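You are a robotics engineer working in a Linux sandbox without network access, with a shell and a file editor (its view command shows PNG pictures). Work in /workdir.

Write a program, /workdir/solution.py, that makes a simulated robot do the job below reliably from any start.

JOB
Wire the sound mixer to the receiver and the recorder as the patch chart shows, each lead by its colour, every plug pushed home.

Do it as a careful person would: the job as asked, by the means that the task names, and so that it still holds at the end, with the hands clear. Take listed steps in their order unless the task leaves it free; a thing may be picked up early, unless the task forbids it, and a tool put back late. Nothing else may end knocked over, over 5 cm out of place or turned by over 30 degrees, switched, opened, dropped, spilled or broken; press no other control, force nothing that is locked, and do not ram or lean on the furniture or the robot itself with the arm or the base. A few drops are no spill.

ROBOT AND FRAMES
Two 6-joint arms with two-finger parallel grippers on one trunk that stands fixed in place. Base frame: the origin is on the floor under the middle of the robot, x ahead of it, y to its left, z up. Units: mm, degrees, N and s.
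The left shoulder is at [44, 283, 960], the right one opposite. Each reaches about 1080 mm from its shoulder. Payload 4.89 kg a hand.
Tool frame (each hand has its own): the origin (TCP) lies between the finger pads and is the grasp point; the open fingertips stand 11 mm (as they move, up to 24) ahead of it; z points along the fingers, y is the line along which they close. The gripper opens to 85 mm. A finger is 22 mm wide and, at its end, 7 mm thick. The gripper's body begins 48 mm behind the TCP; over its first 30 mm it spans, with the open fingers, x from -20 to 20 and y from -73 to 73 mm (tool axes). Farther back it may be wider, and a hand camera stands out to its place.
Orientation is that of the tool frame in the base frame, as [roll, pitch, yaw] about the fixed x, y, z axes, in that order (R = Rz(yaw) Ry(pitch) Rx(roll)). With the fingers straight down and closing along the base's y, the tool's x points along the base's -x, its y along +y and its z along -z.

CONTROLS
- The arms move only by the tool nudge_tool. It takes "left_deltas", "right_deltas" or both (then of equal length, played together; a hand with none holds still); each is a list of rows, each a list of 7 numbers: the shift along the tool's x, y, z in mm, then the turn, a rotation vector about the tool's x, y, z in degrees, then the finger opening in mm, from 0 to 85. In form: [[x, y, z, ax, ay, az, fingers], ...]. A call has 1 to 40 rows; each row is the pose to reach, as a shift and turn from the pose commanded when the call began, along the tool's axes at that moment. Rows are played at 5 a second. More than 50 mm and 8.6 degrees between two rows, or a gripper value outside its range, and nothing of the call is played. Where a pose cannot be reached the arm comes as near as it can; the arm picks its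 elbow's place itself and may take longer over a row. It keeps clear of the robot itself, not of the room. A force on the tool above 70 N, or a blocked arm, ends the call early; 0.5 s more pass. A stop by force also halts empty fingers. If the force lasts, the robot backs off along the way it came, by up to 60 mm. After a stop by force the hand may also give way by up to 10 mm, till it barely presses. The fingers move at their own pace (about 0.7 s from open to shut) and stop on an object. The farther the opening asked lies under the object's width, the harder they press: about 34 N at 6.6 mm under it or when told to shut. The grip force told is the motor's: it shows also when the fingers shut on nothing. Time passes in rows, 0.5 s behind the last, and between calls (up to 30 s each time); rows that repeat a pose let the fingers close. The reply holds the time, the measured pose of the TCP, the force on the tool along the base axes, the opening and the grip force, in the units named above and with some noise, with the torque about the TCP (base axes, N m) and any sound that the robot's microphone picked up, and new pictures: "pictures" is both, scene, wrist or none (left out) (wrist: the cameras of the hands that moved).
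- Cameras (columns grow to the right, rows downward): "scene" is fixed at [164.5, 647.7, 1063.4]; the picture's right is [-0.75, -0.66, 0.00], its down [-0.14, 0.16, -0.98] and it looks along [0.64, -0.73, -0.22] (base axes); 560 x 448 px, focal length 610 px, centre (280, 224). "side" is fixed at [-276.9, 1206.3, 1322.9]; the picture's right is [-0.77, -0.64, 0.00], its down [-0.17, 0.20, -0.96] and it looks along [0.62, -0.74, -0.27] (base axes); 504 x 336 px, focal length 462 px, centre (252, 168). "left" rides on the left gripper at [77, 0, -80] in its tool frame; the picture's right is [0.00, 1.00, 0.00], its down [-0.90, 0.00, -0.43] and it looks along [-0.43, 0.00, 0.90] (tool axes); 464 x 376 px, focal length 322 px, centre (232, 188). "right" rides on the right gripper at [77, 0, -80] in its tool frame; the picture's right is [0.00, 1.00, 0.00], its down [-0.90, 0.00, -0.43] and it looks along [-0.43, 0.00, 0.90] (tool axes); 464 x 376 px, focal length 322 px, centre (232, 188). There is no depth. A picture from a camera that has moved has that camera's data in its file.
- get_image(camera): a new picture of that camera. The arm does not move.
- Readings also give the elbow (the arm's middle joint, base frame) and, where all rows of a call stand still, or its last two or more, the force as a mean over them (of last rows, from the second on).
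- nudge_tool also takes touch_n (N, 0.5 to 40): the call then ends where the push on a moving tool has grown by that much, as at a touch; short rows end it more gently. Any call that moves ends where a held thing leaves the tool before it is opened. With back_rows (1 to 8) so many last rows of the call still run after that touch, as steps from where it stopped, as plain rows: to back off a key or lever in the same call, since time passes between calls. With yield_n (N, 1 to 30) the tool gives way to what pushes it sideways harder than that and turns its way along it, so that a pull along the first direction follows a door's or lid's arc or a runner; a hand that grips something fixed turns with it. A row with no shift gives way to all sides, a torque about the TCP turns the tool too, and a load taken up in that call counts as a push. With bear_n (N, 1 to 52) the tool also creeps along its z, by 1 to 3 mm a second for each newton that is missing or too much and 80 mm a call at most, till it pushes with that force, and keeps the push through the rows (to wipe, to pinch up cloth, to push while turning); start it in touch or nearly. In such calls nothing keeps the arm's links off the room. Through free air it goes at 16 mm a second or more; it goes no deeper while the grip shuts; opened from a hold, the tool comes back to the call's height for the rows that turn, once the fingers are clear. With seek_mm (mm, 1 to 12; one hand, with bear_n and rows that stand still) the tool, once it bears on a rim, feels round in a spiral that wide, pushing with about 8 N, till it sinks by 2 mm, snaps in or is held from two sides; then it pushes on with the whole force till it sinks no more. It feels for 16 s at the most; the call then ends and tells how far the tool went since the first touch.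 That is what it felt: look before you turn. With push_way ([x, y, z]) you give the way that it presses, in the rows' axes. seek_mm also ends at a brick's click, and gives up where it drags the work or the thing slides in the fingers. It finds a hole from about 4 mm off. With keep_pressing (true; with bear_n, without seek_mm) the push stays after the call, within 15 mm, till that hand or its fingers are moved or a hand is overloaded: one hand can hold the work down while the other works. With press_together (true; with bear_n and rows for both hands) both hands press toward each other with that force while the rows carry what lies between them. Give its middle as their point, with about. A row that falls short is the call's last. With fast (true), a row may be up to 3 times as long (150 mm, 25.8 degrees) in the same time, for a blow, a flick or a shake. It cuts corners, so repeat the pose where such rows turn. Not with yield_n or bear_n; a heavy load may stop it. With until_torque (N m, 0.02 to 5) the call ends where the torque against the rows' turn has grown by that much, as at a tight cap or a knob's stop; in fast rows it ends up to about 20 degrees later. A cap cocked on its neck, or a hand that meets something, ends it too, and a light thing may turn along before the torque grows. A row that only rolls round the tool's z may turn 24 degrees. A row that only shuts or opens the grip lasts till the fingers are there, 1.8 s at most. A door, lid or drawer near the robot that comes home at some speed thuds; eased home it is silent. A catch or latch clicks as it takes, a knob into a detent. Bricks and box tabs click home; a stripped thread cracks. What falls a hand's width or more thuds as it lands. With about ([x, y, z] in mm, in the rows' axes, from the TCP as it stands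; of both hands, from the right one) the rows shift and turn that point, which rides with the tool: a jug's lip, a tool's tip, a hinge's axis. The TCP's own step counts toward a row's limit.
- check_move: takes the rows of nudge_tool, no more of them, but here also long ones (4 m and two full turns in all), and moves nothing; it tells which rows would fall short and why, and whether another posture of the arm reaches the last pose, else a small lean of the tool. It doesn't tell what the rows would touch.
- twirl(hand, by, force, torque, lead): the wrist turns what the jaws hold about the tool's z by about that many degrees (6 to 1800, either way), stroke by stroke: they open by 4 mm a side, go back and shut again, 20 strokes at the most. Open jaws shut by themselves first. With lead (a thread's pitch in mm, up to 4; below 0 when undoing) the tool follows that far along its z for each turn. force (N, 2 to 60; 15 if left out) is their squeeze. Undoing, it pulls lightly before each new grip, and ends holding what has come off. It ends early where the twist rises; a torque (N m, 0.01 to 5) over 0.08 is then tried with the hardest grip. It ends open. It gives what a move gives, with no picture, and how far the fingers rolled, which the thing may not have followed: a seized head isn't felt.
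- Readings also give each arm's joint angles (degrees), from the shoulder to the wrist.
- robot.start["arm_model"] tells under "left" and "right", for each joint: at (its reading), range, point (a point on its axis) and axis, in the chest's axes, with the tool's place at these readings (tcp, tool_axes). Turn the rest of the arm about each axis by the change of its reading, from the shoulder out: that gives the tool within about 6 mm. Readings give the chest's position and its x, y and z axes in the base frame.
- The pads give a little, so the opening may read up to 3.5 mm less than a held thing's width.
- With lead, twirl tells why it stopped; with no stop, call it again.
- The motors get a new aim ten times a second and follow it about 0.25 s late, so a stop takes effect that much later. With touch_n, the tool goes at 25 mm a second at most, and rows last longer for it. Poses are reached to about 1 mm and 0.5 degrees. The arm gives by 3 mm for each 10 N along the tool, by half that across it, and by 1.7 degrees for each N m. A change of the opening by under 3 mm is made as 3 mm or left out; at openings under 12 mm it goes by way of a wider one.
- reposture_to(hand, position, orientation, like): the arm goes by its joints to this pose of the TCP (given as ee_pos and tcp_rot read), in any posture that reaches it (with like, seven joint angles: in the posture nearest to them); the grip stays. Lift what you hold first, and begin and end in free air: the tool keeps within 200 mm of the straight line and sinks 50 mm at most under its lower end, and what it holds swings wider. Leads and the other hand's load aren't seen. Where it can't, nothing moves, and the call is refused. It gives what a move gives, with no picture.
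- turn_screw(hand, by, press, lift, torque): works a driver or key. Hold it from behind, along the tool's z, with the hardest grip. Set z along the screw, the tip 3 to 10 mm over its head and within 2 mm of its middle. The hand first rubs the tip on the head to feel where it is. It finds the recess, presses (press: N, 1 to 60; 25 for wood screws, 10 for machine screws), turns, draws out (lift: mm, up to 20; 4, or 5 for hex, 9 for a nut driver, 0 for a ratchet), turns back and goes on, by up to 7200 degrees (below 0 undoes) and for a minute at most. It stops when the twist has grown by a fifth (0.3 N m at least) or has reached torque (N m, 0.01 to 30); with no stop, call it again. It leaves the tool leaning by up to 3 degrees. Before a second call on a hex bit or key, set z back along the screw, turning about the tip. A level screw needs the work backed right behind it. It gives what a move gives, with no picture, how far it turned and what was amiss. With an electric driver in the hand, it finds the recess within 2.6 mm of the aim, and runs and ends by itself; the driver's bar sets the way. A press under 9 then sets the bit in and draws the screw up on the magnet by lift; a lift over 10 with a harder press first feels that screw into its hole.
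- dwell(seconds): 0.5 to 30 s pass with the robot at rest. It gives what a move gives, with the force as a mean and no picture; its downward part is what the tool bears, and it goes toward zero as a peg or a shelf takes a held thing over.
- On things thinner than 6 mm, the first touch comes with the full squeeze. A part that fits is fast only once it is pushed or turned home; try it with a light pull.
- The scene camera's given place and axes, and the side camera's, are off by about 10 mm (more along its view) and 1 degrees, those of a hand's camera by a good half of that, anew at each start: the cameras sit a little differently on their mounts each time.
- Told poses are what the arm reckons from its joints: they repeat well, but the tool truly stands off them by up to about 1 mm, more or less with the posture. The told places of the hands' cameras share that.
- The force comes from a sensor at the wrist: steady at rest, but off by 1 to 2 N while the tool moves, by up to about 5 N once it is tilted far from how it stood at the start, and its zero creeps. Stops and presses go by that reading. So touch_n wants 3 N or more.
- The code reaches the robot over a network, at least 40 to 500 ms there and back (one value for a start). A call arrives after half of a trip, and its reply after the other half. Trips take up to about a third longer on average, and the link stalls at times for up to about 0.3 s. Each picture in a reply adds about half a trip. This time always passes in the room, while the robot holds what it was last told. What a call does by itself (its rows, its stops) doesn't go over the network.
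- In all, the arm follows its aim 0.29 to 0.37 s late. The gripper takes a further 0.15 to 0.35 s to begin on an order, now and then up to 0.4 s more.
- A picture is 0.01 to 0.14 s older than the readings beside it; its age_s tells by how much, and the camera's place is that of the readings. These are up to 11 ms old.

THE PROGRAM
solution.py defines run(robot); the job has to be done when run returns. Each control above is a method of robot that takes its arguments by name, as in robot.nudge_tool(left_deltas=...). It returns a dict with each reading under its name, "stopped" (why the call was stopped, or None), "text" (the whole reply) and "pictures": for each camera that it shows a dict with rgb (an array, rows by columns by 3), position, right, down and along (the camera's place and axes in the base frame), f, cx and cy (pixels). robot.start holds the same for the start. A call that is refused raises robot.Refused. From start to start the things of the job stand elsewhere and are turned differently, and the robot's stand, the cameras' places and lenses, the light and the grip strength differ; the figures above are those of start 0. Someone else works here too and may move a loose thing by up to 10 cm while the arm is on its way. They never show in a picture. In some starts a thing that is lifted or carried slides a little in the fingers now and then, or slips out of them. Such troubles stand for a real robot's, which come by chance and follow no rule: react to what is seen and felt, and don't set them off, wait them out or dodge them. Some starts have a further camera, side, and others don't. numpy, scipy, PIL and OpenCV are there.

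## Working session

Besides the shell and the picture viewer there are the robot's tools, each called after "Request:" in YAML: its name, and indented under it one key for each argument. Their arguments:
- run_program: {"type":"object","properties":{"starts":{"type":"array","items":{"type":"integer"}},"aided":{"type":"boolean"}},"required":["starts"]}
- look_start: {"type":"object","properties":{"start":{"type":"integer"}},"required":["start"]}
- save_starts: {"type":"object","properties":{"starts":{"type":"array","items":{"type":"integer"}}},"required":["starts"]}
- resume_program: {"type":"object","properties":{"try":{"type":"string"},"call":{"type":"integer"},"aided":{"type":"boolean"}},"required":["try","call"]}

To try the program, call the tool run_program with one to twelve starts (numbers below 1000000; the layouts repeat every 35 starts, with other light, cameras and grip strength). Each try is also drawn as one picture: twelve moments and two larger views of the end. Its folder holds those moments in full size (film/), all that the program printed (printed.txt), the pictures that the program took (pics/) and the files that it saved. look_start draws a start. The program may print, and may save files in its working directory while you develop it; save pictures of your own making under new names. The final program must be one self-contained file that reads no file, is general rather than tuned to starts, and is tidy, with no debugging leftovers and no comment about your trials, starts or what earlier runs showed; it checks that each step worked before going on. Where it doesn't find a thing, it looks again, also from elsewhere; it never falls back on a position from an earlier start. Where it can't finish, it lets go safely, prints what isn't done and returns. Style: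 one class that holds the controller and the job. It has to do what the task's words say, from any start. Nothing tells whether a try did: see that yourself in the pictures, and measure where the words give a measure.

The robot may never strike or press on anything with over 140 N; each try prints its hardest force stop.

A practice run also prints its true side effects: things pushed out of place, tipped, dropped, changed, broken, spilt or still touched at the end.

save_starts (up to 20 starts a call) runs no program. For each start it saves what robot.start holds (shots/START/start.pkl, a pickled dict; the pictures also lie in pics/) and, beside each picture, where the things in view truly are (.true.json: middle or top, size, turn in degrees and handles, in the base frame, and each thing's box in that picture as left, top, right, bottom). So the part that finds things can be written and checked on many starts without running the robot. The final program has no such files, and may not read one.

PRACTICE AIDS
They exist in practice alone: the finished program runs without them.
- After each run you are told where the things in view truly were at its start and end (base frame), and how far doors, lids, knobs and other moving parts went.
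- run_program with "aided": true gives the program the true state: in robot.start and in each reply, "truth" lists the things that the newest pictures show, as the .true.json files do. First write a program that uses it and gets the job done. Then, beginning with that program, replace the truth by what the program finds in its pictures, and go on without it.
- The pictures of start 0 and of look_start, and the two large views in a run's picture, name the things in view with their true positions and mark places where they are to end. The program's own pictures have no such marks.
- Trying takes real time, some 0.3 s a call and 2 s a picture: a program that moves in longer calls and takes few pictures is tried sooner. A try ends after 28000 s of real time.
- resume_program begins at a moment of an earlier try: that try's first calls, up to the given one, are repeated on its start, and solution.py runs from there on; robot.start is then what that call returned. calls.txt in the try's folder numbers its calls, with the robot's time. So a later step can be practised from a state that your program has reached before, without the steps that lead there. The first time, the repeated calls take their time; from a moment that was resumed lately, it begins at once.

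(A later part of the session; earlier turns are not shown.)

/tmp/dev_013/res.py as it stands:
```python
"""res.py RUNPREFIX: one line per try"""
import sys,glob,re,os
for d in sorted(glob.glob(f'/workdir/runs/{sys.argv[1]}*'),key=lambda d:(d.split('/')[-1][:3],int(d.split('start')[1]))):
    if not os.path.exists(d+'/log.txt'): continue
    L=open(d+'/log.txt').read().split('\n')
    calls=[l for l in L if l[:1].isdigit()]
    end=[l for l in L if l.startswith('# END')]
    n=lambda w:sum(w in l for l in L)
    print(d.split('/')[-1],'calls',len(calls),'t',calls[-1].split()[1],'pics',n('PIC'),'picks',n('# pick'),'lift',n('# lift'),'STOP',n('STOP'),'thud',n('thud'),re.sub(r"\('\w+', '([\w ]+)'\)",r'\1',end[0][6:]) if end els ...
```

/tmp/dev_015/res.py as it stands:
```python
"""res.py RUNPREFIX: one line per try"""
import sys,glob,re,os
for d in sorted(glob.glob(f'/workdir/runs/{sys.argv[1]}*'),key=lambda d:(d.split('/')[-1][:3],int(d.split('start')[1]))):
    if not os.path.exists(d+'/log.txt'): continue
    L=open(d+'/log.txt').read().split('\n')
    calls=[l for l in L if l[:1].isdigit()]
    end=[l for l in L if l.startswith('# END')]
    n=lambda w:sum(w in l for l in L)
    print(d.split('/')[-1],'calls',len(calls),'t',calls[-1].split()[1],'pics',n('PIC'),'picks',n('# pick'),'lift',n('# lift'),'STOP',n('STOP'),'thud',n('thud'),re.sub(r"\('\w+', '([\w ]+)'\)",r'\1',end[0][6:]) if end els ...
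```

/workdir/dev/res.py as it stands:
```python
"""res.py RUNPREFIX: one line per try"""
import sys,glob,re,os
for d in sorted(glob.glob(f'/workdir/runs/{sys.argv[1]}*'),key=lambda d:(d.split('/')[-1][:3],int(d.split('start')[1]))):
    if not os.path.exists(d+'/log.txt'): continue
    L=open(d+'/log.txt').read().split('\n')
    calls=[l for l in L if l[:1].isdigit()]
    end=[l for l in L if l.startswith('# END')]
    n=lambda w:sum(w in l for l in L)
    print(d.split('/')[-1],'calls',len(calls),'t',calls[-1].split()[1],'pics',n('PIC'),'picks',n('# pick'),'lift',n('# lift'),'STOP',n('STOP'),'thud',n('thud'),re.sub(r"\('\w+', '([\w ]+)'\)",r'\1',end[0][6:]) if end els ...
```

Request:
run_program:
  starts: [101,211,223,214,210,215,217,220,221,222,231,238]
  aided: true

```text
start 101: the program ran to its end; ended at 963 s after 447 calls; force stops 0; side effects: none; picture: runs/023_start101/film.png
truly, at the start (base frame, mm): red jack lead middle [762.0, 89.0, 743.0]; red jack plug middle [769.0, 322.0, 747.0], turned -1.0 degrees; red jack plug middle [755.0, -143.0, 747.0], turned 12.0 degrees; yellow jack lead middle [735.0, 53.0, 745.0]; yellow jack plug middle [722.0, 285.0, 747.0], turned -4.0 degrees; yellow jack plug middle [795.0, -170.0, 747.0], turned -68.0 degrees; green jack lead middle [817.0, 16.0, 743.0]; green jack plug middle [810.0, 249.0, 747.0], turned 2.0 degrees; green jack plug middle [819.0, -217.0, 747.0], turned 0.0 degrees; white jack lead middle [689.0, -112.0, 743.0]; white jack plug middle [674.0, 120.0, 747.0], turned 4.0 degrees; white jack plug middle [706.0, -345.0, 747.0], turned 4.0 degrees; blue jack lead middle [775.0, -135.0, 746.0]; blue jack plug middle [786.0, 97.0, 747.0], turned -10.0 degrees;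 blue jack plug middle [800.0, -367.0, 747.0], turned -168.0 degrees; sound recorder middle [914.0, -263.0, 780.0], turned -88.0 degrees
truly, at the end (base frame, mm): red jack lead middle [744.0, 134.0, 760.0]; red jack plug middle [856.0, 259.0, 780.0], turned -63.0 degrees; red jack plug middle [856.0, 15.0, 780.0], turned 113.0 degrees; yellow jack lead middle [744.0, 84.0, 759.0]; yellow jack plug middle [856.0, 209.0, 780.0], turned 85.0 degrees; yellow jack plug middle [856.0, -35.0, 780.0], turned 91.0 degrees; green jack lead middle [730.0, 105.0, 761.0]; green jack plug middle [856.0, 159.0, 780.0], turned 61.0 degrees; green jack plug middle [856.0, 65.0, 780.0], turned 91.0 degrees; white jack lead middle [732.0, -164.0, 761.0]; white jack plug middle [856.0, -85.0, 780.0], turned 62.0 degrees; white jack plug middle [856.0, -234.0, 780.0], turned -136.0 degrees; blue jack lead middle [732.0, -218.0, 763.0]; blue jack plug middle [856.0, -135.0, 780.0], turned -90.0 degrees; blue jack plug middle [856.0, -294.0, 780.0], turned -89.0 degrees

start 211: the program ran to its end; ended at 917 s after 409 calls; force stops 1, the hardest at 71 N; side effects: none; picture: runs/023_start211/film.png
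truly, at the start (base frame, mm): red jack lead middle [686.0, 424.0, 743.0]; red jack plug middle [536.0, 603.0, 747.0], turned 41.0 degrees; red jack plug middle [835.0, 246.0, 747.0], turned 40.0 degrees; yellow jack lead middle [733.0, 319.0, 743.0]; yellow jack plug middle [565.0, 480.0, 747.0], turned 46.0 degrees; yellow jack plug middle [914.0, 175.0, 747.0], turned 58.0 degrees; green jack lead middle [788.0, 378.0, 743.0]; green jack plug middle [623.0, 542.0, 747.0], turned 45.0 degrees; green jack plug middle [952.0, 213.0, 747.0], turned 45.0 degrees; white jack lead middle [792.0, 239.0, 743.0]; white jack plug middle [615.0, 391.0, 747.0], turned 50.0 degrees; white jack plug middle [969.0, 88.0, 747.0], turned 51.0 degrees; blue jack lead middle [807.0, 305.0, 744.0]; blue jack plug middle [636.0, 463.0, 747.0], turned -41.0 degrees; blue jack plug middle [977.0, 145.0, 747.0], turned 47.0 degrees; microphone receiver middle [714.0, 587.0, 780.0], turned -45.0 degrees
truly, at the end (base frame, mm): red jack lead middle [647.0, 407.0, 760.0]; red jack plug middle [634.0, 577.0, 780.0], turned -44.0 degrees; red jack plug middle [807.0, 403.0, 780.0], turned 147.0 degrees; yellow jack lead middle [669.0, 383.0, 766.0]; yellow jack plug middle [669.0, 542.0, 780.0], turned -33.0 degrees; yellow jack plug middle [842.0, 368.0, 780.0], turned 160.0 degrees; green jack lead middle [649.0, 395.0, 776.0]; green jack plug middle [704.0, 506.0, 780.0], turned 133.0 degrees; green jack plug middle [772.0, 439.0, 780.0], turned 138.0 degrees; white jack lead middle [847.0, 189.0, 761.0]; white jack plug middle [878.0, 333.0, 780.0], turned -41.0 degrees; white jack plug middle [988.0, 222.0, 780.0], turned 137.0 degrees; blue jack lead middle [889.0, 148.0,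 760.0]; blue jack plug middle [913.0, 297.0, 780.0], turned -42.0 degrees; blue jack plug middle [1031.0, 180.0, 780.0], turned 136.0 degrees; microphone receiver middle [715.0, 588.0, 780.0], turned -45.0 degrees

start 223: the program ran to its end; ended at 804 s after 382 calls; force stops 0; side effects: none; picture: runs/023_start223/film.png
truly, at the start (base frame, mm): red jack lead middle [583.0, -426.0, 743.0]; red jack plug middle [751.0, -265.0, 747.0], turned -46.0 degrees; red jack plug middle [414.0, -587.0, 747.0], turned -46.0 degrees; yellow jack lead middle [497.0, -404.0, 743.0]; yellow jack plug middle [666.0, -243.0, 747.0], turned -46.0 degrees; yellow jack plug middle [329.0, -565.0, 747.0], turned -46.0 degrees; green jack lead middle [638.0, -447.0, 743.0]; green jack plug middle [796.0, -276.0, 747.0], turned -41.0 degrees; green jack plug middle [475.0, -615.0, 747.0], turned -44.0 degrees; white jack lead middle [494.0, -475.0, 743.0]; white jack plug middle [655.0, -307.0, 747.0], turned -44.0 degrees; white jack plug middle [332.0, -643.0, 747.0], turned -44.0 degrees; blue jack lead middle [532.0, -527.0, 743.0]; blue jack plug middle [697.0, -363.0, 747.0], turned -43.0 degrees; blue jack plug middle [370.0, -696.0, 747.0], turned -41.0 degrees; sound recorder middle [482.0, -740.0, 780.0], turned -139.0 degrees
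truly, at the end (base frame, mm): red jack lead middle [644.0, -336.0, 760.0]; red jack plug middle [813.0, -326.0, 780.0], turned -133.0 degrees; red jack plug middle [642.0, -498.0, 780.0], turned -136.0 degrees; yellow jack lead middle [609.0, -371.0, 761.0]; yellow jack plug middle [778.0, -362.0, 780.0], turned -134.0 degrees; yellow jack plug middle [606.0, -533.0, 780.0], turned -151.0 degrees; green jack lead middle [617.0, -344.0, 762.0]; green jack plug middle [743.0, -397.0, 780.0], turned -127.0 degrees; green jack plug middle [677.0, -463.0, 780.0], turned 46.0 degrees; white jack lead middle [429.0, -534.0, 761.0]; white jack plug middle [571.0, -569.0, 780.0], turned 3.0 degrees; white jack plug middle [463.0, -675.0, 780.0], turned 99.0 degrees; blue jack lead middle [388.0, -574.0, 760.0]; blue jack plug middle [535.0, -604.0, 780.0], turned -97.0 degrees; blue jack plug middle [419.0, -715.0, 780.0], turned 42.0 degrees; sound mixer middle [652.0, -579.0, 780.0], turned -135.0 degrees

start 214: the program ran to its end; ended at 4903 s after 2066 calls; force stops 0; side effects: none; picture: runs/023_start214/film.png
truly, at the start (base frame, mm): red jack lead middle [756.0, 184.0, 743.0]; red jack plug middle [824.0, 406.0, 747.0], turned -27.0 degrees; red jack plug middle [708.0, -44.0, 747.0], turned -7.0 degrees; yellow jack lead middle [625.0, 92.0, 743.0]; yellow jack plug middle [620.0, 325.0, 747.0], turned 1.0 degrees; yellow jack plug middle [628.0, -141.0, 747.0], turned 1.0 degrees; green jack lead middle [724.0, 69.0, 747.0]; green jack plug middle [716.0, 301.0, 747.0], turned -2.0 degrees; green jack plug middle [768.0, -158.0, 747.0], turned -159.0 degrees; white jack lead middle [674.0, -84.0, 743.0]; white jack plug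 middle [686.0, 148.0, 747.0], turned -2.0 degrees; white jack plug middle [663.0, -317.0, 747.0], turned -2.0 degrees; blue jack lead middle [745.0, -108.0, 761.0]; blue jack plug middle [849.0, -63.0, 820.0], turned 113.0 degrees; blue jack plug middle [733.0, -320.0, 747.0], turned -2.0 degrees; sound recorder middle [866.0, -221.0, 780.0], turned -87.0 degrees
truly, at the end (base frame, mm): red jack lead middle [742.0, 205.0, 775.0]; red jack plug middle [805.0, 309.0, 780.0], turned 90.0 degrees; red jack plug middle [796.0, 87.0, 780.0], turned 82.0 degrees; yellow jack lead middle [735.0, 183.0, 773.0]; yellow jack plug middle [806.0, 259.0, 780.0], turned -56.0 degrees; yellow jack plug middle [788.0, 38.0, 780.0], turned -114.0 degrees; green jack lead middle [699.0, 222.0, 771.0]; green jack plug middle [806.0, 209.0, 780.0], turned -113.0 degrees; green jack plug middle [798.0, 137.0, 780.0], turned -98.0 degrees; white jack lead middle [674.0, -105.0, 763.0]; white jack plug middle [783.0, -12.0, 780.0], turned -96.0 degrees; white jack plug middle [806.0, -191.0, 780.0], turned -90.0 degrees; blue jack lead middle [673.0, -157.0, 761.0]; blue jack plug middle [806.0, -251.0, 780.0], turned 91.0 degrees; blue jack plug middle [777.0, -62.0, 780.0], turned 83.0 degrees; battery box middle [680.0, -845.0, 754.0], turned -98.0 degrees
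Not done: the green plug is not known to be home in IN 1 of the mixer.

start 210: the program ran to its end; ended at 845 s after 402 calls; force stops 0; side effects: none; picture: runs/023_start210/film.png
truly, at the start (base frame, mm): red jack lead middle [691.0, 92.0, 743.0]; red jack plug middle [680.0, 324.0, 747.0], turned 3.0 degrees; red jack plug middle [701.0, -141.0, 747.0], turned 3.0 degrees; yellow jack lead middle [635.0, -19.0, 743.0]; yellow jack plug middle [633.0, 214.0, 747.0], turned 1.0 degrees; yellow jack plug middle [637.0, -252.0, 747.0], turned 1.0 degrees; green jack lead middle [766.0, 60.0, 743.0]; green jack plug middle [756.0, 293.0, 747.0], turned 3.0 degrees; green jack plug middle [775.0, -173.0, 747.0], turned 3.0 degrees; white jack lead middle [679.0, -111.0, 743.0]; white jack plug middle [670.0, 122.0, 747.0], turned 3.0 degrees; white jack plug middle [688.0, -344.0, 747.0], turned 3.0 degrees; blue jack lead middle [736.0, -76.0, 743.0]; blue jack plug middle [741.0, 157.0, 747.0], turned -1.0 degrees; blue jack plug middle [732.0, -309.0, 747.0], turned -1.0 degrees; microphone receiver middle [870.0, 260.0, 780.0], turned -90.0 degrees
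truly, at the end (base frame, mm): red jack lead middle [694.0, 183.0, 760.0]; red jack plug middle [806.0, 309.0, 780.0], turned -89.0 degrees; red jack plug middle [806.0, 66.0, 780.0], turned -148.0 degrees; yellow jack lead middle [694.0, 134.0, 761.0]; yellow jack plug middle [806.0, 259.0, 780.0], turned -71.0 degrees; yellow jack plug middle [806.0, 16.0, 780.0], turned -106.0 degrees; green jack lead middle [680.0, 156.0, 761.0]; green jack plug middle [806.0, 210.0, 780.0], turned -81.0 degrees; green jack plug middle [806.0, 116.0, 780.0], turned 91.0 degrees; white jack lead middle [683.0, -120.0, 761.0]; white jack plug middle [806.0, -34.0, 780.0], turned -13.0 degrees; white jack plug middle [806.0, -200.0, 780.0], turned -102.0 degrees; blue jack lead middle [685.0, -180.0, 759.0]; blue jack plug middle [806.0, -84.0, 780.0], turned 89.0 degrees; blue jack plug middle [806.0, -260.0, 780.0], turned 102.0 degrees; battery box middle [680.0, -845.0, 754.0], turned -98.0 degrees

start 215: the program ran to its end; ended at 969 s after 460 calls; force stops 0; side effects: none; picture: runs/023_start215/film.png
truly, at the start (base frame, mm): red jack lead middle [742.0, 7.0, 743.0]; red jack plug middle [737.0, 240.0, 747.0], turned 3.0 degrees; red jack plug middle [729.0, -225.0, 747.0], turned -4.0 degrees; yellow jack lead middle [687.0, 9.0, 743.0]; yellow jack plug middle [677.0, 242.0, 747.0], turned 3.0 degrees; yellow jack plug middle [697.0, -224.0, 747.0], turned 3.0 degrees; green jack lead middle [829.0, -3.0, 743.0]; green jack plug middle [835.0, 230.0, 747.0], turned -1.0 degrees; green jack plug middle [822.0, -236.0, 747.0], turned -1.0 degrees; white jack lead middle [726.0, -88.0, 743.0]; white jack plug middle [733.0, 145.0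, 747.0], turned -2.0 degrees; white jack plug middle [718.0, -321.0, 747.0], turned -1.0 degrees; blue jack lead middle [769.0, -139.0, 743.0]; blue jack plug middle [777.0, 93.0, 747.0], turned -1.0 degrees; blue jack plug middle [761.0, -372.0, 747.0], turned -1.0 degrees; sound recorder middle [913.0, -283.0, 780.0], turned -88.0 degrees
truly, at the end (base frame, mm): red jack lead middle [745.0, 131.0, 759.0]; red jack plug middle [856.0, 260.0, 780.0], turned -71.0 degrees; red jack plug middle [856.0, 10.0, 780.0], turned 115.0 degrees; yellow jack lead middle [745.0, 81.0, 761.0]; yellow jack plug middle [856.0, 210.0, 780.0], turned -89.0 degrees; yellow jack plug middle [856.0, -40.0, 780.0], turned -94.0 degrees; green jack lead middle [729.0, 107.0, 763.0]; green jack plug middle [856.0, 160.0, 780.0], turned 44.0 degrees; green jack plug middle [856.0, 59.0, 780.0], turned 92.0 degrees; white jack lead middle [733.0, -177.0, 760.0]; white jack plug middle [856.0, -90.0, 780.0], turned -83.0 degrees; white jack plug middle [856.0, -253.0, 780.0], turned -93.0 degrees; blue jack lead middle [734.0, -236.0, 760.0]; blue jack plug middle [856.0, -140.0, 780.0], turned -89.0 degrees; blue jack plug middle [856.0, -313.0, 780.0], turned -91.0 degrees

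start 217: the program ran to its end; ended at 912 s after 405 calls; force stops 0; side effects: none; picture: runs/023_start217/film.png
truly, at the start (base frame, mm): red jack lead middle [755.0, 114.0, 743.0]; red jack plug middle [754.0, 347.0, 747.0], turned 1.0 degrees; red jack plug middle [755.0, -119.0, 747.0], turned 1.0 degrees; yellow jack lead middle [680.0, 103.0, 743.0]; yellow jack plug middle [676.0, 336.0, 747.0], turned 1.0 degrees; yellow jack plug middle [684.0, -130.0, 747.0], turned 1.0 degrees; green jack lead middle [811.0, 131.0, 743.0]; green jack plug middle [816.0, 364.0, 747.0], turned -1.0 degrees; green jack plug middle [805.0, -102.0, 747.0], turned -1.0 degrees; white jack lead middle [719.0, 20.0, 743.0]; white jack plug middle [724.0, 253.0, 747.0], turned -1.0 degrees; white jack plug middle [714.0, -213.0, 747.0], turned -1.0 degrees; blue jack lead middle [782.0, 18.0, 743.0]; blue jack plug middle [800.0, 250.0, 747.0], turned -4.0 degrees; blue jack plug middle [765.0, -214.0, 747.0], turned -4.0 degrees; microphone receiver middle [920.0, 310.0, 780.0], turned -90.0 degrees
truly, at the end (base frame, mm): red jack lead middle [746.0, 226.0, 760.0]; red jack plug middle [856.0, 359.0, 780.0], turned -88.0 degrees; red jack plug middle [856.0, 103.0, 780.0], turned -123.0 degrees; yellow jack lead middle [746.0, 178.0, 761.0]; yellow jack plug middle [856.0, 309.0, 780.0], turned -82.0 degrees; yellow jack plug middle [856.0, 53.0, 780.0], turned 112.0 degrees; green jack lead middle [730.0, 201.0, 761.0]; green jack plug middle [856.0, 260.0, 780.0], turned -58.0 degrees; green jack plug middle [856.0, 153.0, 780.0], turned 92.0 degrees; white jack lead middle [732.0, -77.0, 760.0]; white jack plug middle [856.0, 3.0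, 780.0], turned -60.0 degrees; white jack plug middle [856.0, -150.0, 780.0], turned 130.0 degrees; blue jack lead middle [733.0, -138.0, 760.0]; blue jack plug middle [856.0, -47.0, 780.0], turned 74.0 degrees; blue jack plug middle [856.0, -210.0, 780.0], turned -119.0 degrees; battery box middle [730.0, -795.0, 754.0], turned -98.0 degrees

start 220: the program ran to its end; ended at 977 s after 428 calls; force stops 0; side effects: none; picture: runs/023_start220/film.png
truly, at the start (base frame, mm): red jack lead middle [776.0, 22.0, 743.0]; red jack plug middle [785.0, 255.0, 747.0], turned -1.0 degrees; red jack plug middle [768.0, -211.0, 747.0], turned -1.0 degrees; yellow jack lead middle [685.0, -48.0, 743.0]; yellow jack plug middle [688.0, 185.0, 747.0], turned 0.0 degrees; yellow jack plug middle [681.0, -281.0, 747.0], turned 0.0 degrees; green jack lead middle [825.0, -24.0, 743.0]; green jack plug middle [823.0, 209.0, 747.0], turned -1.0 degrees; green jack plug middle [850.0, -255.0, 747.0], turned 8.0 degrees; white jack lead middle [739.0, -215.0, 743.0]; white jack plug middle [724.0, 18.0, 747.0], turned 4.0 degrees; white jack plug middle [753.0, -447.0, 747.0], turned 4.0 degrees; blue jack lead middle [795.0, -143.0, 744.0]; blue jack plug middle [762.0, 87.0, 747.0], turned -77.0 degrees; blue jack plug middle [817.0, -375.0, 747.0], turned 5.0 degrees; sound recorder middle [914.0, -341.0, 780.0], turned -94.0 degrees
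truly, at the end (base frame, mm): red jack lead middle [745.0, 80.0, 759.0]; red jack plug middle [856.0, 210.0, 780.0], turned 74.0 degrees; red jack plug middle [856.0, -40.0, 780.0], turned 93.0 degrees; yellow jack lead middle [745.0, 31.0, 761.0]; yellow jack plug middle [856.0, 160.0, 780.0], turned -74.0 degrees; yellow jack plug middle [856.0, -90.0, 780.0], turned 92.0 degrees; green jack lead middle [729.0, 57.0, 762.0]; green jack plug middle [856.0, 110.0, 780.0], turned 63.0 degrees; green jack plug middle [856.0, 10.0, 780.0], turned 91.0 degrees; white jack lead middle [734.0, -231.0, 761.0]; white jack plug middle [856.0, -140.0, 780.0], turned -76.0 degrees; white jack plug middle [856.0, -310.0, 780.0], turned -115.0 degrees; blue jack lead middle [734.0, -281.0, 760.0]; blue jack plug middle [856.0, -190.0, 780.0], turned 71.0 degrees; blue jack plug middle [856.0, -370.0, 780.0], turned -98.0 degrees

start 221: the program ran to its end; ended at 967 s after 421 calls; force stops 0; side effects: none; picture: runs/023_start221/film.png
truly, at the start (base frame, mm): red jack lead middle [747.0, 76.0, 743.0]; red jack plug middle [755.0, 309.0, 747.0], turned -1.0 degrees; red jack plug middle [739.0, -157.0, 747.0], turned -1.0 degrees; yellow jack lead middle [680.0, 114.0, 743.0]; yellow jack plug middle [683.0, 347.0, 747.0], turned 0.0 degrees; yellow jack plug middle [676.0, -119.0, 747.0], turned 0.0 degrees; green jack lead middle [826.0, 78.0, 743.0]; green jack plug middle [825.0, 311.0, 747.0], turned 1.0 degrees; green jack plug middle [828.0, -155.0, 747.0], turned 1.0 degrees; white jack lead middle [724.0, -15.0, 743.0]; white jack plug middle [716.0, 218.0, 747.0], turned 2.0 degrees; white jack plug middle [732.0, -248.0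, 747.0], turned 2.0 degrees; blue jack lead middle [810.0, -97.0, 743.0]; blue jack plug middle [794.0, 136.0, 747.0], turned 4.0 degrees; blue jack plug middle [825.0, -329.0, 747.0], turned 4.0 degrees; sound recorder middle [920.0, -230.0, 780.0], turned -90.0 degrees
truly, at the end (base frame, mm): red jack lead middle [745.0, 180.0, 759.0]; red jack plug middle [856.0, 310.0, 780.0], turned -87.0 degrees; red jack plug middle [856.0, 60.0, 780.0], turned -146.0 degrees; yellow jack lead middle [745.0, 131.0, 761.0]; yellow jack plug middle [856.0, 260.0, 780.0], turned -77.0 degrees; yellow jack plug middle [856.0, 10.0, 780.0], turned 96.0 degrees; green jack lead middle [730.0, 153.0, 761.0]; green jack plug middle [856.0, 210.0, 780.0], turned -60.0 degrees; green jack plug middle [856.0, 110.0, 780.0], turned 91.0 degrees; white jack lead middle [733.0, -123.0, 760.0]; white jack plug middle [856.0, -40.0, 780.0], turned 80.0 degrees; white jack plug middle [856.0, -200.0, 780.0], turned -167.0 degrees; blue jack lead middle [734.0, -184.0, 760.0]; blue jack plug middle [856.0, -90.0, 780.0], turned 42.0 degrees; blue jack plug middle [856.0, -260.0, 780.0], turned -146.0 degrees

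start 222: the program ran to its end; ended at 877 s after 411 calls; force stops 0; side effects: none; picture: runs/023_start222/film.png
truly, at the start (base frame, mm): red jack lead middle [747.0, -9.0, 743.0]; red jack plug middle [736.0, 224.0, 747.0], turned 3.0 degrees; red jack plug middle [757.0, -242.0, 747.0], turned 3.0 degrees; yellow jack lead middle [680.0, -70.0, 743.0]; yellow jack plug middle [687.0, 163.0, 747.0], turned -1.0 degrees; yellow jack plug middle [673.0, -303.0, 747.0], turned -1.0 degrees; green jack lead middle [828.0, 16.0, 743.0]; green jack plug middle [829.0, 249.0, 747.0], turned 0.0 degrees; green jack plug middle [826.0, -217.0, 747.0], turned 0.0 degrees; white jack lead middle [728.0, -193.0, 743.0]; white jack plug middle [726.0, 40.0, 747.0], turned 1.0 degrees; white jack plug middle [731.0, -426.0, 747.0], turned 1.0 degrees; blue jack lead middle [781.0, -135.0, 743.0]; blue jack plug middle [785.0, 97.0, 747.0], turned -1.0 degrees; blue jack plug middle [776.0, -368.0, 747.0], turned -1.0 degrees; microphone receiver middle [920.0, 160.0, 780.0], turned -90.0 degrees
truly, at the end (base frame, mm): red jack lead middle [747.0, 77.0, 759.0]; red jack plug middle [856.0, 210.0, 780.0], turned -53.0 degrees; red jack plug middle [856.0, -48.0, 780.0], turned 93.0 degrees; yellow jack lead middle [746.0, 28.0, 761.0]; yellow jack plug middle [856.0, 160.0, 780.0], turned -68.0 degrees; yellow jack plug middle [856.0, -98.0, 780.0], turned -153.0 degrees; green jack lead middle [730.0, 51.0, 762.0]; green jack plug middle [856.0, 110.0, 780.0], turned 74.0 degrees; green jack plug middle [856.0, 2.0, 780.0], turned 92.0 degrees; white jack lead middle [732.0, -229.0, 760.0]; white jack plug middle [856.0, -148.0, 780.0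], turned -83.0 degrees; white jack plug middle [856.0, -299.0, 780.0], turned 101.0 degrees; blue jack lead middle [734.0, -290.0, 759.0]; blue jack plug middle [856.0, -198.0, 780.0], turned 79.0 degrees; blue jack plug middle [856.0, -359.0, 780.0], turned 177.0 degrees

start 231: the program ran to its end; ended at 994 s after 402 calls; force stops 0; side effects: none; picture: runs/023_start231/film.png
truly, at the start (base frame, mm): red jack lead middle [743.0, 6.0, 743.0]; red jack plug middle [739.0, 239.0, 747.0], turned 2.0 degrees; red jack plug middle [746.0, -227.0, 747.0], turned 2.0 degrees; yellow jack lead middle [680.0, 53.0, 743.0]; yellow jack plug middle [677.0, 286.0, 747.0], turned 1.0 degrees; yellow jack plug middle [683.0, -180.0, 747.0], turned 1.0 degrees; green jack lead middle [832.0, 6.0, 743.0]; green jack plug middle [834.0, 239.0, 747.0], turned 0.0 degrees; green jack plug middle [830.0, -227.0, 747.0], turned 0.0 degrees; white jack lead middle [727.0, -87.0, 743.0]; white jack plug middle [728.0, 146.0, 747.0], turned 0.0 degrees; white jack plug middle [727.0, -320.0, 747.0], turned 0.0 degrees; blue jack lead middle [802.0, -162.0, 743.0]; blue jack plug middle [801.0, 71.0, 747.0], turned 1.0 degrees; blue jack plug middle [801.0, -395.0, 747.0], turned 1.0 degrees; sound recorder middle [918.0, -270.0, 780.0], turned -88.0 degrees
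truly, at the end (base frame, mm): red jack lead middle [744.0, 130.0, 760.0]; red jack plug middle [856.0, 259.0, 780.0], turned -89.0 degrees; red jack plug middle [856.0, 13.0, 780.0], turned 99.0 degrees; yellow jack lead middle [744.0, 83.0, 761.0]; yellow jack plug middle [856.0, 209.0, 780.0], turned -22.0 degrees; yellow jack plug middle [856.0, -37.0, 780.0], turned 92.0 degrees; green jack lead middle [730.0, 104.0, 761.0]; green jack plug middle [856.0, 160.0, 780.0], turned -73.0 degrees; green jack plug middle [856.0, 63.0, 780.0], turned 91.0 degrees; white jack lead middle [732.0, -169.0, 760.0]; white jack plug middle [856.0, -87.0, 780.0], turned 64.0 degrees; white jack plug middle [856.0, -240.0, 780.0], turned 115.0 degrees; blue jack lead middle [734.0, -230.0, 759.0]; blue jack plug middle [856.0, -137.0, 780.0], turned 87.0 degrees; blue jack plug middle [856.0, -300.0, 780.0], turned -116.0 degrees

start 238: the program ran to its end; ended at 1015 s after 416 calls; force stops 0; side effects: none; picture: runs/023_start238/film.png
truly, at the start (base frame, mm): red jack lead middle [702.0, 128.0, 743.0]; red jack plug middle [706.0, 361.0, 747.0], turned 0.0 degrees; red jack plug middle [698.0, -105.0, 747.0], turned 0.0 degrees; yellow jack lead middle [626.0, 19.0, 743.0]; yellow jack plug middle [628.0, 252.0, 747.0], turned 0.0 degrees; yellow jack plug middle [625.0, -214.0, 747.0], turned 0.0 degrees; green jack lead middle [782.0, -7.0, 743.0]; green jack plug middle [786.0, 226.0, 747.0], turned -1.0 degrees; green jack plug middle [777.0, -240.0, 747.0], turned -1.0 degrees; white jack lead middle [672.0, -26.0, 743.0]; white jack plug middle [675.0, 207.0, 747.0], turned 0.0 degrees; white jack plug middle [669.0, -259.0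, 747.0], turned 0.0 degrees; blue jack lead middle [729.0, -31.0, 743.0]; blue jack plug middle [734.0, 202.0, 747.0], turned -1.0 degrees; blue jack plug middle [724.0, -264.0, 747.0], turned -1.0 degrees
truly, at the end (base frame, mm): red jack lead middle [695.0, 179.0, 760.0]; red jack plug middle [806.0, 310.0, 780.0], turned -89.0 degrees; red jack plug middle [806.0, 60.0, 780.0], turned 104.0 degrees; yellow jack lead middle [695.0, 132.0, 761.0]; yellow jack plug middle [806.0, 260.0, 780.0], turned 70.0 degrees; yellow jack plug middle [806.0, 10.0, 780.0], turned 135.0 degrees; green jack lead middle [680.0, 153.0, 761.0]; green jack plug middle [806.0, 210.0, 780.0], turned 46.0 degrees; green jack plug middle [806.0, 110.0, 780.0], turned 92.0 degrees; white jack lead middle [683.0, -128.0, 761.0]; white jack plug middle [806.0, -40.0, 780.0], turned 65.0 degrees; white jack plug middle [806.0, -209.0, 780.0], turned 121.0 degrees; blue jack lead middle [684.0, -186.0, 760.0]; blue jack plug middle [806.0, -90.0, 780.0], turned -71.0 degrees; blue jack plug middle [806.0, -269.0, 780.0], turned 122.0 degrees; battery box middle [680.0, -845.0, 754.0], turned -98.0 degrees
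```

```bash
cd /workdir; python3 dev/res.py 023; grep -B6 -A8 "STOP" runs/023_start211/log.txt | cut -c1-230
```

```text
023_start101 calls 447 t 963.3 pics 89 picks 17 lift 0 STOP 0 thud 0 filled 10 tries {BOOM: 2} real 675
023_start210 calls 402 t 845.0 pics 83 picks 15 lift 0 STOP 0 thud 0 filled 10 tries {} real 551
023_start211 calls 409 t 917.1 pics 84 picks 15 lift 0 STOP 2 thud 0 filled 10 tries {} real 632
023_start214 calls 2066 t 4902.8 pics 518 picks 44 lift 7 STOP 5 thud 0 filled 9 tries {IN 1: 10} real 3369
023_start215 calls 460 t 969.2 pics 94 picks 17 lift 0 STOP 0 thud 0 filled 10 tries {GUEST: 2} real 674
023_start217 calls 405 t 912.2 pics 83 picks 15 lift 0 STOP 0 thud 0 filled 10 tries {} real 570
023_start220 calls 428 t 977.2 pics 86 picks 16 lift 0 STOP 0 thud 0 filled 10 tries {} real 622
023_start221 calls 421 t 967.3 pics 86 picks 16 lift 0 STOP 0 thud 0 filled 10 tries {GUEST: 2} real 597
023_start222 calls 411 t 876.5 pics 85 picks 15 lift 0 STOP 0 thud 0 filled 10 tries {} real 554
023_start223 calls 382 t 804.0 pics 76 picks 15 lift 0 STOP 0 thud 0 filled 10 tries {} real 542
023_start231 calls 402 t 993.9 pics 83 picks 15 lift 0 STOP 0 thud 0 filled 10 tries {} real 607
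023_start238 calls 416 t 1014.9 pics 89 picks 15 lift 0 STOP 0 thud 0 filled 10 tries {} real 593
65 141.5 l land<pick<connect [967.7 154.6 765.7 -43.3   0.2  10. ] F [-0.3 -0.1  0.4] w 21.6 TOUCH  
# landed 0 22 -0.1525970875126177
66 142.6 l pick<connect<wire [967.  153.4 765.9 -42.7  -0.5  10. ] F [-0.4 -0.3  0.1] w 21.6   
67 144.5 l set_fingers<close_on<pick<connect [967.1 153.5 766.1 -42.7  -0.5  10. ] F [-0.4 -0.6  0.6] w 14.1   
68 145.6 l view<close_on<pick [967.1 153.5 766.1 -42.7  -0.5  10. ] F [-0.5 -0.4  0. ] w 14.1  PIC21 
# closed -3.5999999999999996 namespace(hand='left', middle=array([-0.4,  0. , 19.9]), roll=np.float64(-0.4924036880465374), tilt=np.float64(10.00037309751093), taken_at=array([970.2, 151.3, 746.5, -43. ]))
69 147.4 l carry<back_up<pick [964.3 156.  789.8 -42.7  -0.5  10. ] F [-0.5  0.5 -0.5] w 0.0 STOP stopped in row 1 (left hand): the held thing left the tool; the commanded pose is now the measured one  
70 152.4 l carry<insert<connect [961.8 108.6 881.8  47.9 -11.9  40. ] F [1.3 0.  0.1] w 0.0   
71 153.4 l view<insert<connect [961.8 108.3 881.6  47.8 -11.8  40.1] F [1.  0.  0.7] w 0.0  PIC22 
# hold None
72 155.5 l set_fingers<release<connect<wire [961.8 108.3 881.6  47.8 -11.8  40.1] F [ 1.  -0.1  0.8] w 22.1   
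73 156.7 l release<connect [939.8  93.2 907.9  47.7 -11.9  40.1] F [ 1.1 -0.3  0.7] w 22.1   
74 161.0 l travel<look [964.3 136.7 863.4 -42.8   9.8  18.1] F [ 0.3 -0.5  0.4] w 85.1   
75 162.8 l travel<look [963.3 136.4 841.6 -43.3   9.9  18.2] F [0.1 0.2 0.8] w 85.1   
76 163.9 l view<look<close_up [963.3 136.4 841.7 -43.3   9.9  18.2] F [-0.2  0.3  0.3] w 85.1  PIC23 
--
252 567.3 l view<insert<connect [729.7 384.8 803.1  50.    0.1  -0.1] F [-0.4 -0.8 -0.8] w 13.1  PIC52 
# hold -1.0
253 570.6 l insert<connect<wire [741.4 399.2 802.3  49.5  -0.1  -0.4] F [-4.7 -4.4 -2.6] w 13.1   
# entered 11.301182257068021
254 576.7 l push_home<insert [767.3 433.6 802.2  48.7   0.5  -1.3] F [-24.2 -12.9   2.7] w 13.6   
# pushed False 42.99428266648977
255 579.2 l push_home<insert [767.4 433.9 802.1  47.5   0.4  -1.4] F [-6.2 -3.9  4.5] w 13.6 STOP stopped in row 9 (left hand): the force on the tool passed its limit at 71 N (the readings are from after the stop); the commanded p
# pushed False 0.2937989956854409
256 581.1 l insert<connect [766.5 432.7 802.1  47.6   0.5  -1.1] F [ 3.6  6.3 -0.5] w 13.6   
# pull 7.519058790076628
257 583.4 l set_fingers<release<insert<connect [766.4 432.7 802.2  47.5   0.5  -1.1] F [-0.6 -0.6 -0.2] w 22.4   
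258 584.5 l release<insert [763.5 428.7 835.7  48.    0.5  -1.7] F [ 0.6 -0.4 -0.2] w 22.4   
259 585.6 l travel [763.4 428.5 864.5  48.    0.5  -1.8] F [ 0.1  0.2 -0.4] w 22.4   
260 589.3 l travel<look [784.4 291.2 865.2 -49.    0.1 -11.9] F [-0.3  0.  -0.6] w 85.1   
261 591.7 l travel<look [784.1 291.2 826.7 -48.9   0.2 -11.9] F [-0.5 -0.5  0.3] w 85.1   
```

```bash
cd /workdir && python3 dev/lg.py 023_start214 | cut -c1-250 | sed -n 1,60p
```

```text
@22 p9 calibration right 33 [0.5 -4.6 -1.4 -0.1 0 -0 779.3 796.2 14.8 0.1 804.9 -225 3.4] [0.2 0.3 0.5] | see13:y627/-132/-90(0.89),r710/-36/-102(0.82),g764/-149/-72(0.8),w685/139/88(0.76)
@45 p20 calibration left 40 [-3.2 2.2 -5.7 -0.2 -0.2 0.5 780.4 797 15.2 0.3 809.4 259.1 0 ] [0.3 0.4 0.7] | see21:y620/314/92(0.83),g716/291/89(0.77),w684/135/88(0.68) | see22:y627/-129/-89(0.87),b733/-311/-92(0.86),w662/-308/-92(0.8),g764/-147/-72(0
@67 p28 RIGHT [732.4 -311 746 -93.5] r r0 t0 c0.0 [0, 0, 0] landed 0 22 -0.5 closed29 -0.5 lift (mixer, OUT R) -199.4 [-569.9] h-0.3 box30[795.9 14.6 0.1] 0.81 h-0.5 entered 11.7 pushed T 33.1 | see32:w662/-307/-94(0.81)
@93 p32 LEFT [662.4 -307.3 746 -93.5] r r0 t0 c0.0 [0, 0, 4] landed 0 22 -0.3 closed33 0.0 | see34:r820/397/62(0.91)
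@112 p34 HOST [820.1 396.6 747.1 62.5] l r0 t0 c0.0 [0, 2, 0] landed 0 22 -0.2 closed35 0.6 | see36:w710/-484/-79(0.55) | see37:w709/-484/-88(0.51) | see38:y628/-131/-90(0.86),g786/-214/-76(0.75),b706/-455/97(0.49) | see39:y627/-133/-89(0.88),r730/67
@141 p41 BOOM [725.2 227.5 747.1 99.5] l r0 t0 c0.0 [0, 55, 0] landed 30 12 0.0 closed42 -1.0 | see43:w710/-485/-78(0.51) | see44:w710/-483/-88(0.5) | see45:y628/-129/-89(0.83),b706/-455/97(0.48) | see46:y627/-132/-88(0.86),g754/89/-84(0.82),r729/64/
@172 p48 GUEST [620.5 314.7 747.1 91 ] l r0 t0 c0.0 [0, 0, 0] landed 0 22 -0.6 closed49 0.0 | see50:w710/-484/-78(0.54) | see51:w711/-483/-78(0.52) | see52:b706/-454/97(0.48) | see53:y635/38/-96(0.85),g754/89/-84(0.83),r729/64/-92(0.76),w667/-43/83(0
@201 p55 OUT L [667.6 -41.1 746 84.5] r r0 t0 c0.0 [0, 0, 0] landed 0 22 -0.4 closed56 -0.5 h0.4 box57[803.2 11.7 2.9] 0.9 h0.2 entered 11.3 pushed T 21.6 | see59:g753/88/-85(0.87),r728/63/-93(0.82)
@225 p59 IN 1 [753.3 88.4 747.1 -85 ] l r10 t0 c10.0 [0, 20, 1] landed 0 18 4.1 closed60 -0.5 h0.2 box61[803.9 12.7 3.2] 0.73 h-0.7 entered 12.0 pushed F 27.1 <STOP@242> pushed F 4.1 <STOP@243> pull 0.5 | see63:r728/64/-96(0.87),g790/118/4(0.48) | se
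@310 p84 BOOM [697.9 465.1 747.1 80.5] l r0 t0 c0.0 [0, 19, 0] landed 0 22 5.7 landed 0 18 4.4 closed85 0.2 lift (mixer, IN 1) 269.2 [569.9] hNone | see87:r730/63/-97(0.84),g705/101/-72(0.82)
@337 p87 IN 1 [705.2 101.3 747.1 -72 ] l r0 t0 c0.0 [0, 2, 16] | see88:y671/483/92(0.91),r745/508/94(0.79) | see89:y671/482/92(0.86),r744/508/96(0.79) | see90:y671/482/92(0.88),r744/508/96(0.81) | see91: | see92:y635/39/-97(0.94),g706/104/-72(0.76),r
@450 p128 IN 1 [705.5 101.4 747.1 -74.5] l r0 t0 c0.0 [0, 0, 5] landed 0 22 -0.2 closed129 0.8 lift (mixer, IN 1) 87.9 [569.9] h-3.1 | see131:r740/63/-92(0.9)
@473 p131 IN 2 [739.7 63 747.1 -91.5] l r0 t0 c0.1 [0, 13, 3] landed 0 22 6.3 landed 0 18 6.5 landed -24 18 6.6 | see132:r740/64/-92(0.87)
@492 p132 IN 2 [739.7 64 747.1 -91.5] l r0 t0 c0.1 [0, 19, 6] landed 0 22 6.2 landed 0 18 6.7 landed -40 12 1.0 closed133 0.0 h0.2 box134[809.2 15.3 0.5] 0.89 h-0.5 entered 11.7 pushed T 24.1 | see136:y634/39/-96(0.9)
@525 p136 IN 3 [634.5 38.8 747.1 -96.5] l r0 t0 c0.0 [0, 0, 1] landed 0 22 -0.3 closed137 -0.1 h-0.5 box138[810.4 15.1 -0 ] 0.9 h-0.7 entered 12.1 pushed T 21.9 | see140:g696/100/-60(0.75)
@548 p140 IN 1 [695.6 100.4 747.1 -59.5] l r0 t0 c0.0 [0, 90, 58] landed -40 12 4.1 closed141 0.0 h0.0 box142[810 15.4 0.4] 0.73 h-1.7 | see144:g731/104/-60(0.79)
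@577 p144 IN 1 [730.8 104.1 747.1 -60 ] l r0 t0 c0.0 [0, 1, 4] landed 0 22 -0.0 closed145 0.6 h-0.3 box146[810.6 15.2 0.1] 0.73 h-1.3 entered -3.0 h-1.7 | see149:g729/108/-58(0.82) | see150:g729/107/-57(0.87)
@610 p150 IN 1 [729.2 107.4 747.1 -57 ] l r0 t0 c0.0 [0, 1, 1] | see151: | see152:g730/107/-58(0.84) | see153:g730/109/-57(0.73) | see154:g729/107/-57(0.84),y653/368/85(0.81),r698/369/58(0.78) | see155:b700/-433/-82(0.89),w664/-401/-80(0.78) | see156
@698 p181 IN 1 [729 107.4 747.1 -58 ] l r0 t0 c0.0 [0, 1, 1] landed 0 22 -0.4 closed182 0.2 lift (mixer, IN 1) 88.4 [569.9] h-3.0 | see184:g717/113/-58(0.78) | see185:g717/113/-61(0.75)
@725 p185 IN 1 [716.6 113.1 747.1 -61 ] l r0 t0 c0.0 [0, 10, 1] landed 0 22 2.8 closed186 -2.5 h-0.5 box187[810 15.6 0.4] 0.71 h-2.1 | see189:g725/117/-64(0.77)
@751 p189 IN 1 [725.2 117 747.1 -64.5] l r0 t0 c0.0 [0, 3, 2] landed 0 22 -0.3 closed190 2.8 h-0.1 box191[809.9 15.7 0.4] 0.71 h-3.4 | see193:g721/117/-64(0.77)
@777 p193 IN 1 [721.1 117.4 747.1 -64 ] l r0 t0 c0.0 [0, 1, 3] | see194:w797/99/-96(0.43) | see195:g722/118/-66(0.78) | see196:g721/120/-64(0.73),r805/51/-83(0.53) | see197:y653/369/85(0.83),g722/116/-63(0.77) | see198:b700/-433/-82(0.89),w664/-401/-
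@829 p211 IN 1 [721.9 117.3 747.1 -59.5] l r0 t0 c0.0 [0, 1, 0] landed 0 22 -0.3 closed212 1.6 lift (mixer, IN 1) 103.4 [569.9] h-3.5 | see214:g684/120/-76(0.83) | see215:y653/369/85(0.82),g684/116/-75(0.8) | see216:b700/-433/-82(0.89),w664/-401/-80(
@894 p229 GUEST [654.2 369 747.1 84.5] l r0 t0 c0.0 [0, 0, 0] landed 0 22 -0.5 closed230 -0.5 h-2.0 | see232:y656/370/84(0.91)
@914 p232 GUEST [655.5 369.6 747.1 84.5] l r0 t0 c0.0 [0, 0, 0] landed 0 22 -0.4 closed233 0.0 h0.2 box234[809.3 259.1 0.2] 0.92 h-0.1 entered 11.4 pushed T 23.9 | see236: | see237:r795/-91/-96(0.49) | see238:g686/120/-78(0.84) | see239:b700/-432/-82
@1004 p251 LEFT [663.8 -401 746 -81 ] r r0 t0 c0.0 [0, 0, 4] landed 0 22 -0.3 closed252 -0.1 h0.0 box253[805.1 -225.1 3.2] 0.88 h-0.3 entered 12.7 pushed T 27.8 | see255:b700/-432/-83(0.84)
@1027 p255 RIGHT [699.5 -432.5 746 -83 ] r r0 t0 c0.0 [0, 0, 0] landed 0 22 -0.3 closed256 -0.4 <STOP@1036> hNone | see258:b676/-432/-92(0.91)
@1043 p258 RIGHT [676 -432.3 746 -91.5] r r0 t0 c0.0 [0, 0, 0] landed 0 22 -0.2 closed259 -0.1 h0.0 box260[810.2 -220.9 -0.1] 0.89 h-0.3 entered 11.9 pushed T 21.3 | see262:g663/109/-81(0.83),r713/17/-126(0.57) | see263: | see264: | see265: | see266:
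@1109 p278 HOST [711.8 17.3 747.1 -122.5] l r0 t0 c0.1 [61, 53, 3] landed 12 18 -0.1 closed279 2.8 h0.6 box280[810.3 259.3 0 ] 0.89 h0.0 entered 4.9 h0.0 entered 11.7 pushed T 25.3 | see283: | see284:g650/142/-114(0.89) | see285:g650/145/-114(0.78) |
@1163 p293 gaps {OUT L: -0.6, OUT R: -0.6, IN 3: -1.0, IN 2: -0.4} box294[810.5 259 0 ] 0.97
@1166 p294 gaps {GUEST: -0.4, HOST: -0.6} box295[810.2 -221.3 -0.1] 0.97
@1169 p295 gaps {LEFT: -0.6, RIGHT: -0.2} | see296:g650/142/-115(0.88)
@1173 p296 IN 1 [649.9 141.9 747.1 -115 ] l r0 t0 c0.0 [0, 0, 1] landed 0 22 -0.3 closed297 0.2 h0.0 box298[810.3 15.5 0.5] 0.73 h-1.5 | see300:g650/140/-100(0.91)
@1199 p300 IN 1 [649.7 140.3 747.1 -100 ] l r0 t0 c0.0 [0, 1, 0] landed 0 22 -0.5 closed301 -0.5 h-0.3 box302[810.8 15.1 0.4] 0.73 h-3.0 | see304:g718/110/-60(0.54)
@1225 p304 IN 1 [717.7 109.7 747.1 -60.5] l r0 t0 c0.0 [0, 112, 45] | see305: | see306:g723/111/-52(0.6) | see307:g722/116/-50(0.62) | see308:g722/101/-57(0.51) | see309: | see310: | see311: | see312:g797/128/0(0.54) | see313:g798/98/-1(0.53) | see31
@1313 p335 IN 1 [720.9 108.1 747.1 -52.5] l r0 t0 c0.0 [0, 66, 61] landed -40 12 2.1 closed336 None | see337:g742/93/-49(0.51)
@1329 p337 IN 1 [741.5 93 747.1 -49 ] l r0 t0 c0.0 [124, 108, 29] | see338: | see339:g742/93/-58(0.49) | see340:g742/95/-58(0.44) | see341: | see342: | see343: | see344: | see345:g792/128/-1(0.5) | see346:g794/98/-172(0.51) | see347: | see348:g740/95
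@1366 p349 BOOM [742 90.9 747.1 -52 ] l r0 t0 c0.0 [92, 139, 65] landed -40 12 4.2 closed350 None | see351:g748/74/-56(0.58)
@1382 p351 IN 1 [748.1 74.1 747.1 -55.5] l r0 t10 c5.0 [39, 129, 80] landed -40 12 -0.0 closed352 None <STOP@1393> lift (mixer, IN 1) 68.7 [569.9] | see353:g734/89/-58(0.59) | see354:g733/90/-54(0.61)
@1415 p354 IN 1 [732.7 90.1 747.1 -54.5] l r0 t0 c0.0 [10, 142, 31] landed -24 18 -0.1 closed355 3.2 | see356:g733/106/-56(0.78) | see357:g732/106/-56(0.72)
@1448 p357 IN 1 [732.4 106.1 747.1 -55.5] l r0 t0 c0.0 [0, 37, 96] landed 0 18 2.0 closed358 4.0 h-0.3 box359[801.2 26.8 -4 ] 0.75 h-3.0 | see361:g695/112/-70(0.57)
@1475 p361 IN 1 [694.9 111.7 747.1 -70.5] l r0 t0 c0.0 [127, 132, 17] | see362:g694/112/-70(0.54) | see363:g697/112/-70(0.67)
@1483 p363 BOOM [696.8 111.6 747.1 -70.5] l r0 t0 c0.0 [75, 124, 2] landed 0 22 -0.2 closed364 0.2 lift (mixer, IN 1) 87.0 [569.7] | see365:g721/123/-58(0.7)
@1507 p365 BOOM [721 122.8 747.1 -58.5] l r0 t0 c0.0 [0, 10, 123] landed 0 22 -0.2 closed366 0.2 | see367:g718/123/-58(0.56)
@1529 p367 BOOM [718.3 123.4 747.1 -58 ] l r0 t0 c0.0 [6, 38, 113] landed -24 18 5.3 closed368 4.0 | see369:g729/102/-58(0.74)
@1544 p369 BOOM [729 102.4 747.1 -57.5] l r0 t0 c0.0 [0, 110, 14] landed 0 22 13.5 landed 0 18 18.3 landed -12 18 13.3 | see370:g730/103/-58(0.64),g797/138/-2(0.43)
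@1560 p370 BOOM [729.7 102.7 747.1 -58 ] l r0 t0 c0.0 [43, 159, 3] landed -24 18 3.8 closed371 3.8 | see372: | see373: | see374: | see375:g731/139/2(0.64) | see376:g730/140/7(0.46) | see377: | see378: | see379:g789/122/-10(0.51) | see380:g732/139/5(0
@1603 p380 BOOM [731.9 139 747.1 5 ] l r0 t0 c0.0 [23, 89, 28] landed -24 18 7.8 landed 12 18 4.7 closed381 0.8 <STOP@1618> hNone | see383: | see384: | see385: | see386:g708/134/-2(0.61) | see387: | see388: | see389: | see390:g794/122/-8(0.53) | see3
@1645 p391 BOOM [707 133.7 747.1 -1.5] l r0 t0 c0.0 [1, 64, 50] landed -54 12 3.3 closed392 -0.1 h0.6 box393[810.4 259 0.1] 0.92 h0.6 entered 11.6 pushed T 23.0 box395[794.5 36.2 -7.3] 0.93
@1670 p395 gaps {OUT L: -0.4, OUT R: -0.4, IN 3: 1.0, IN 2: 0.0} box396[810.5 258.8 0.1] 0.97
@1672 p396 gaps {GUEST: -0.4, HOST: 0.3, BOOM: -0.2} box397[810 -221.5 -0.1] 0.97
@1675 p397 gaps {LEFT: -0.4, RIGHT: -0.4} | see398: | see399: | see400: | see401: | see402: | see403: | see404: | see405:g795/151/-6(0.54) | see406:g796/121/-8(0.52) | see407: | see408: | see409: | see410: | see411: | see412: | see413: | see414: | se
@2060 p515 gaps {OUT L: -0.6, OUT R: -0.4, IN 3: 1.7, IN 2: -0.6} box516[810.5 258.7 0.1] 0.97
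@2062 p516 gaps {GUEST: -0.4, HOST: 0.1, BOOM: -1.0} box517[810.4 -221.1 -0.3] 0.97
@2065 p517 gaps {LEFT: -0.2, RIGHT: -0.2}
@2066 p517 END filled 9 tries {IN 1: 10} real 3369
```

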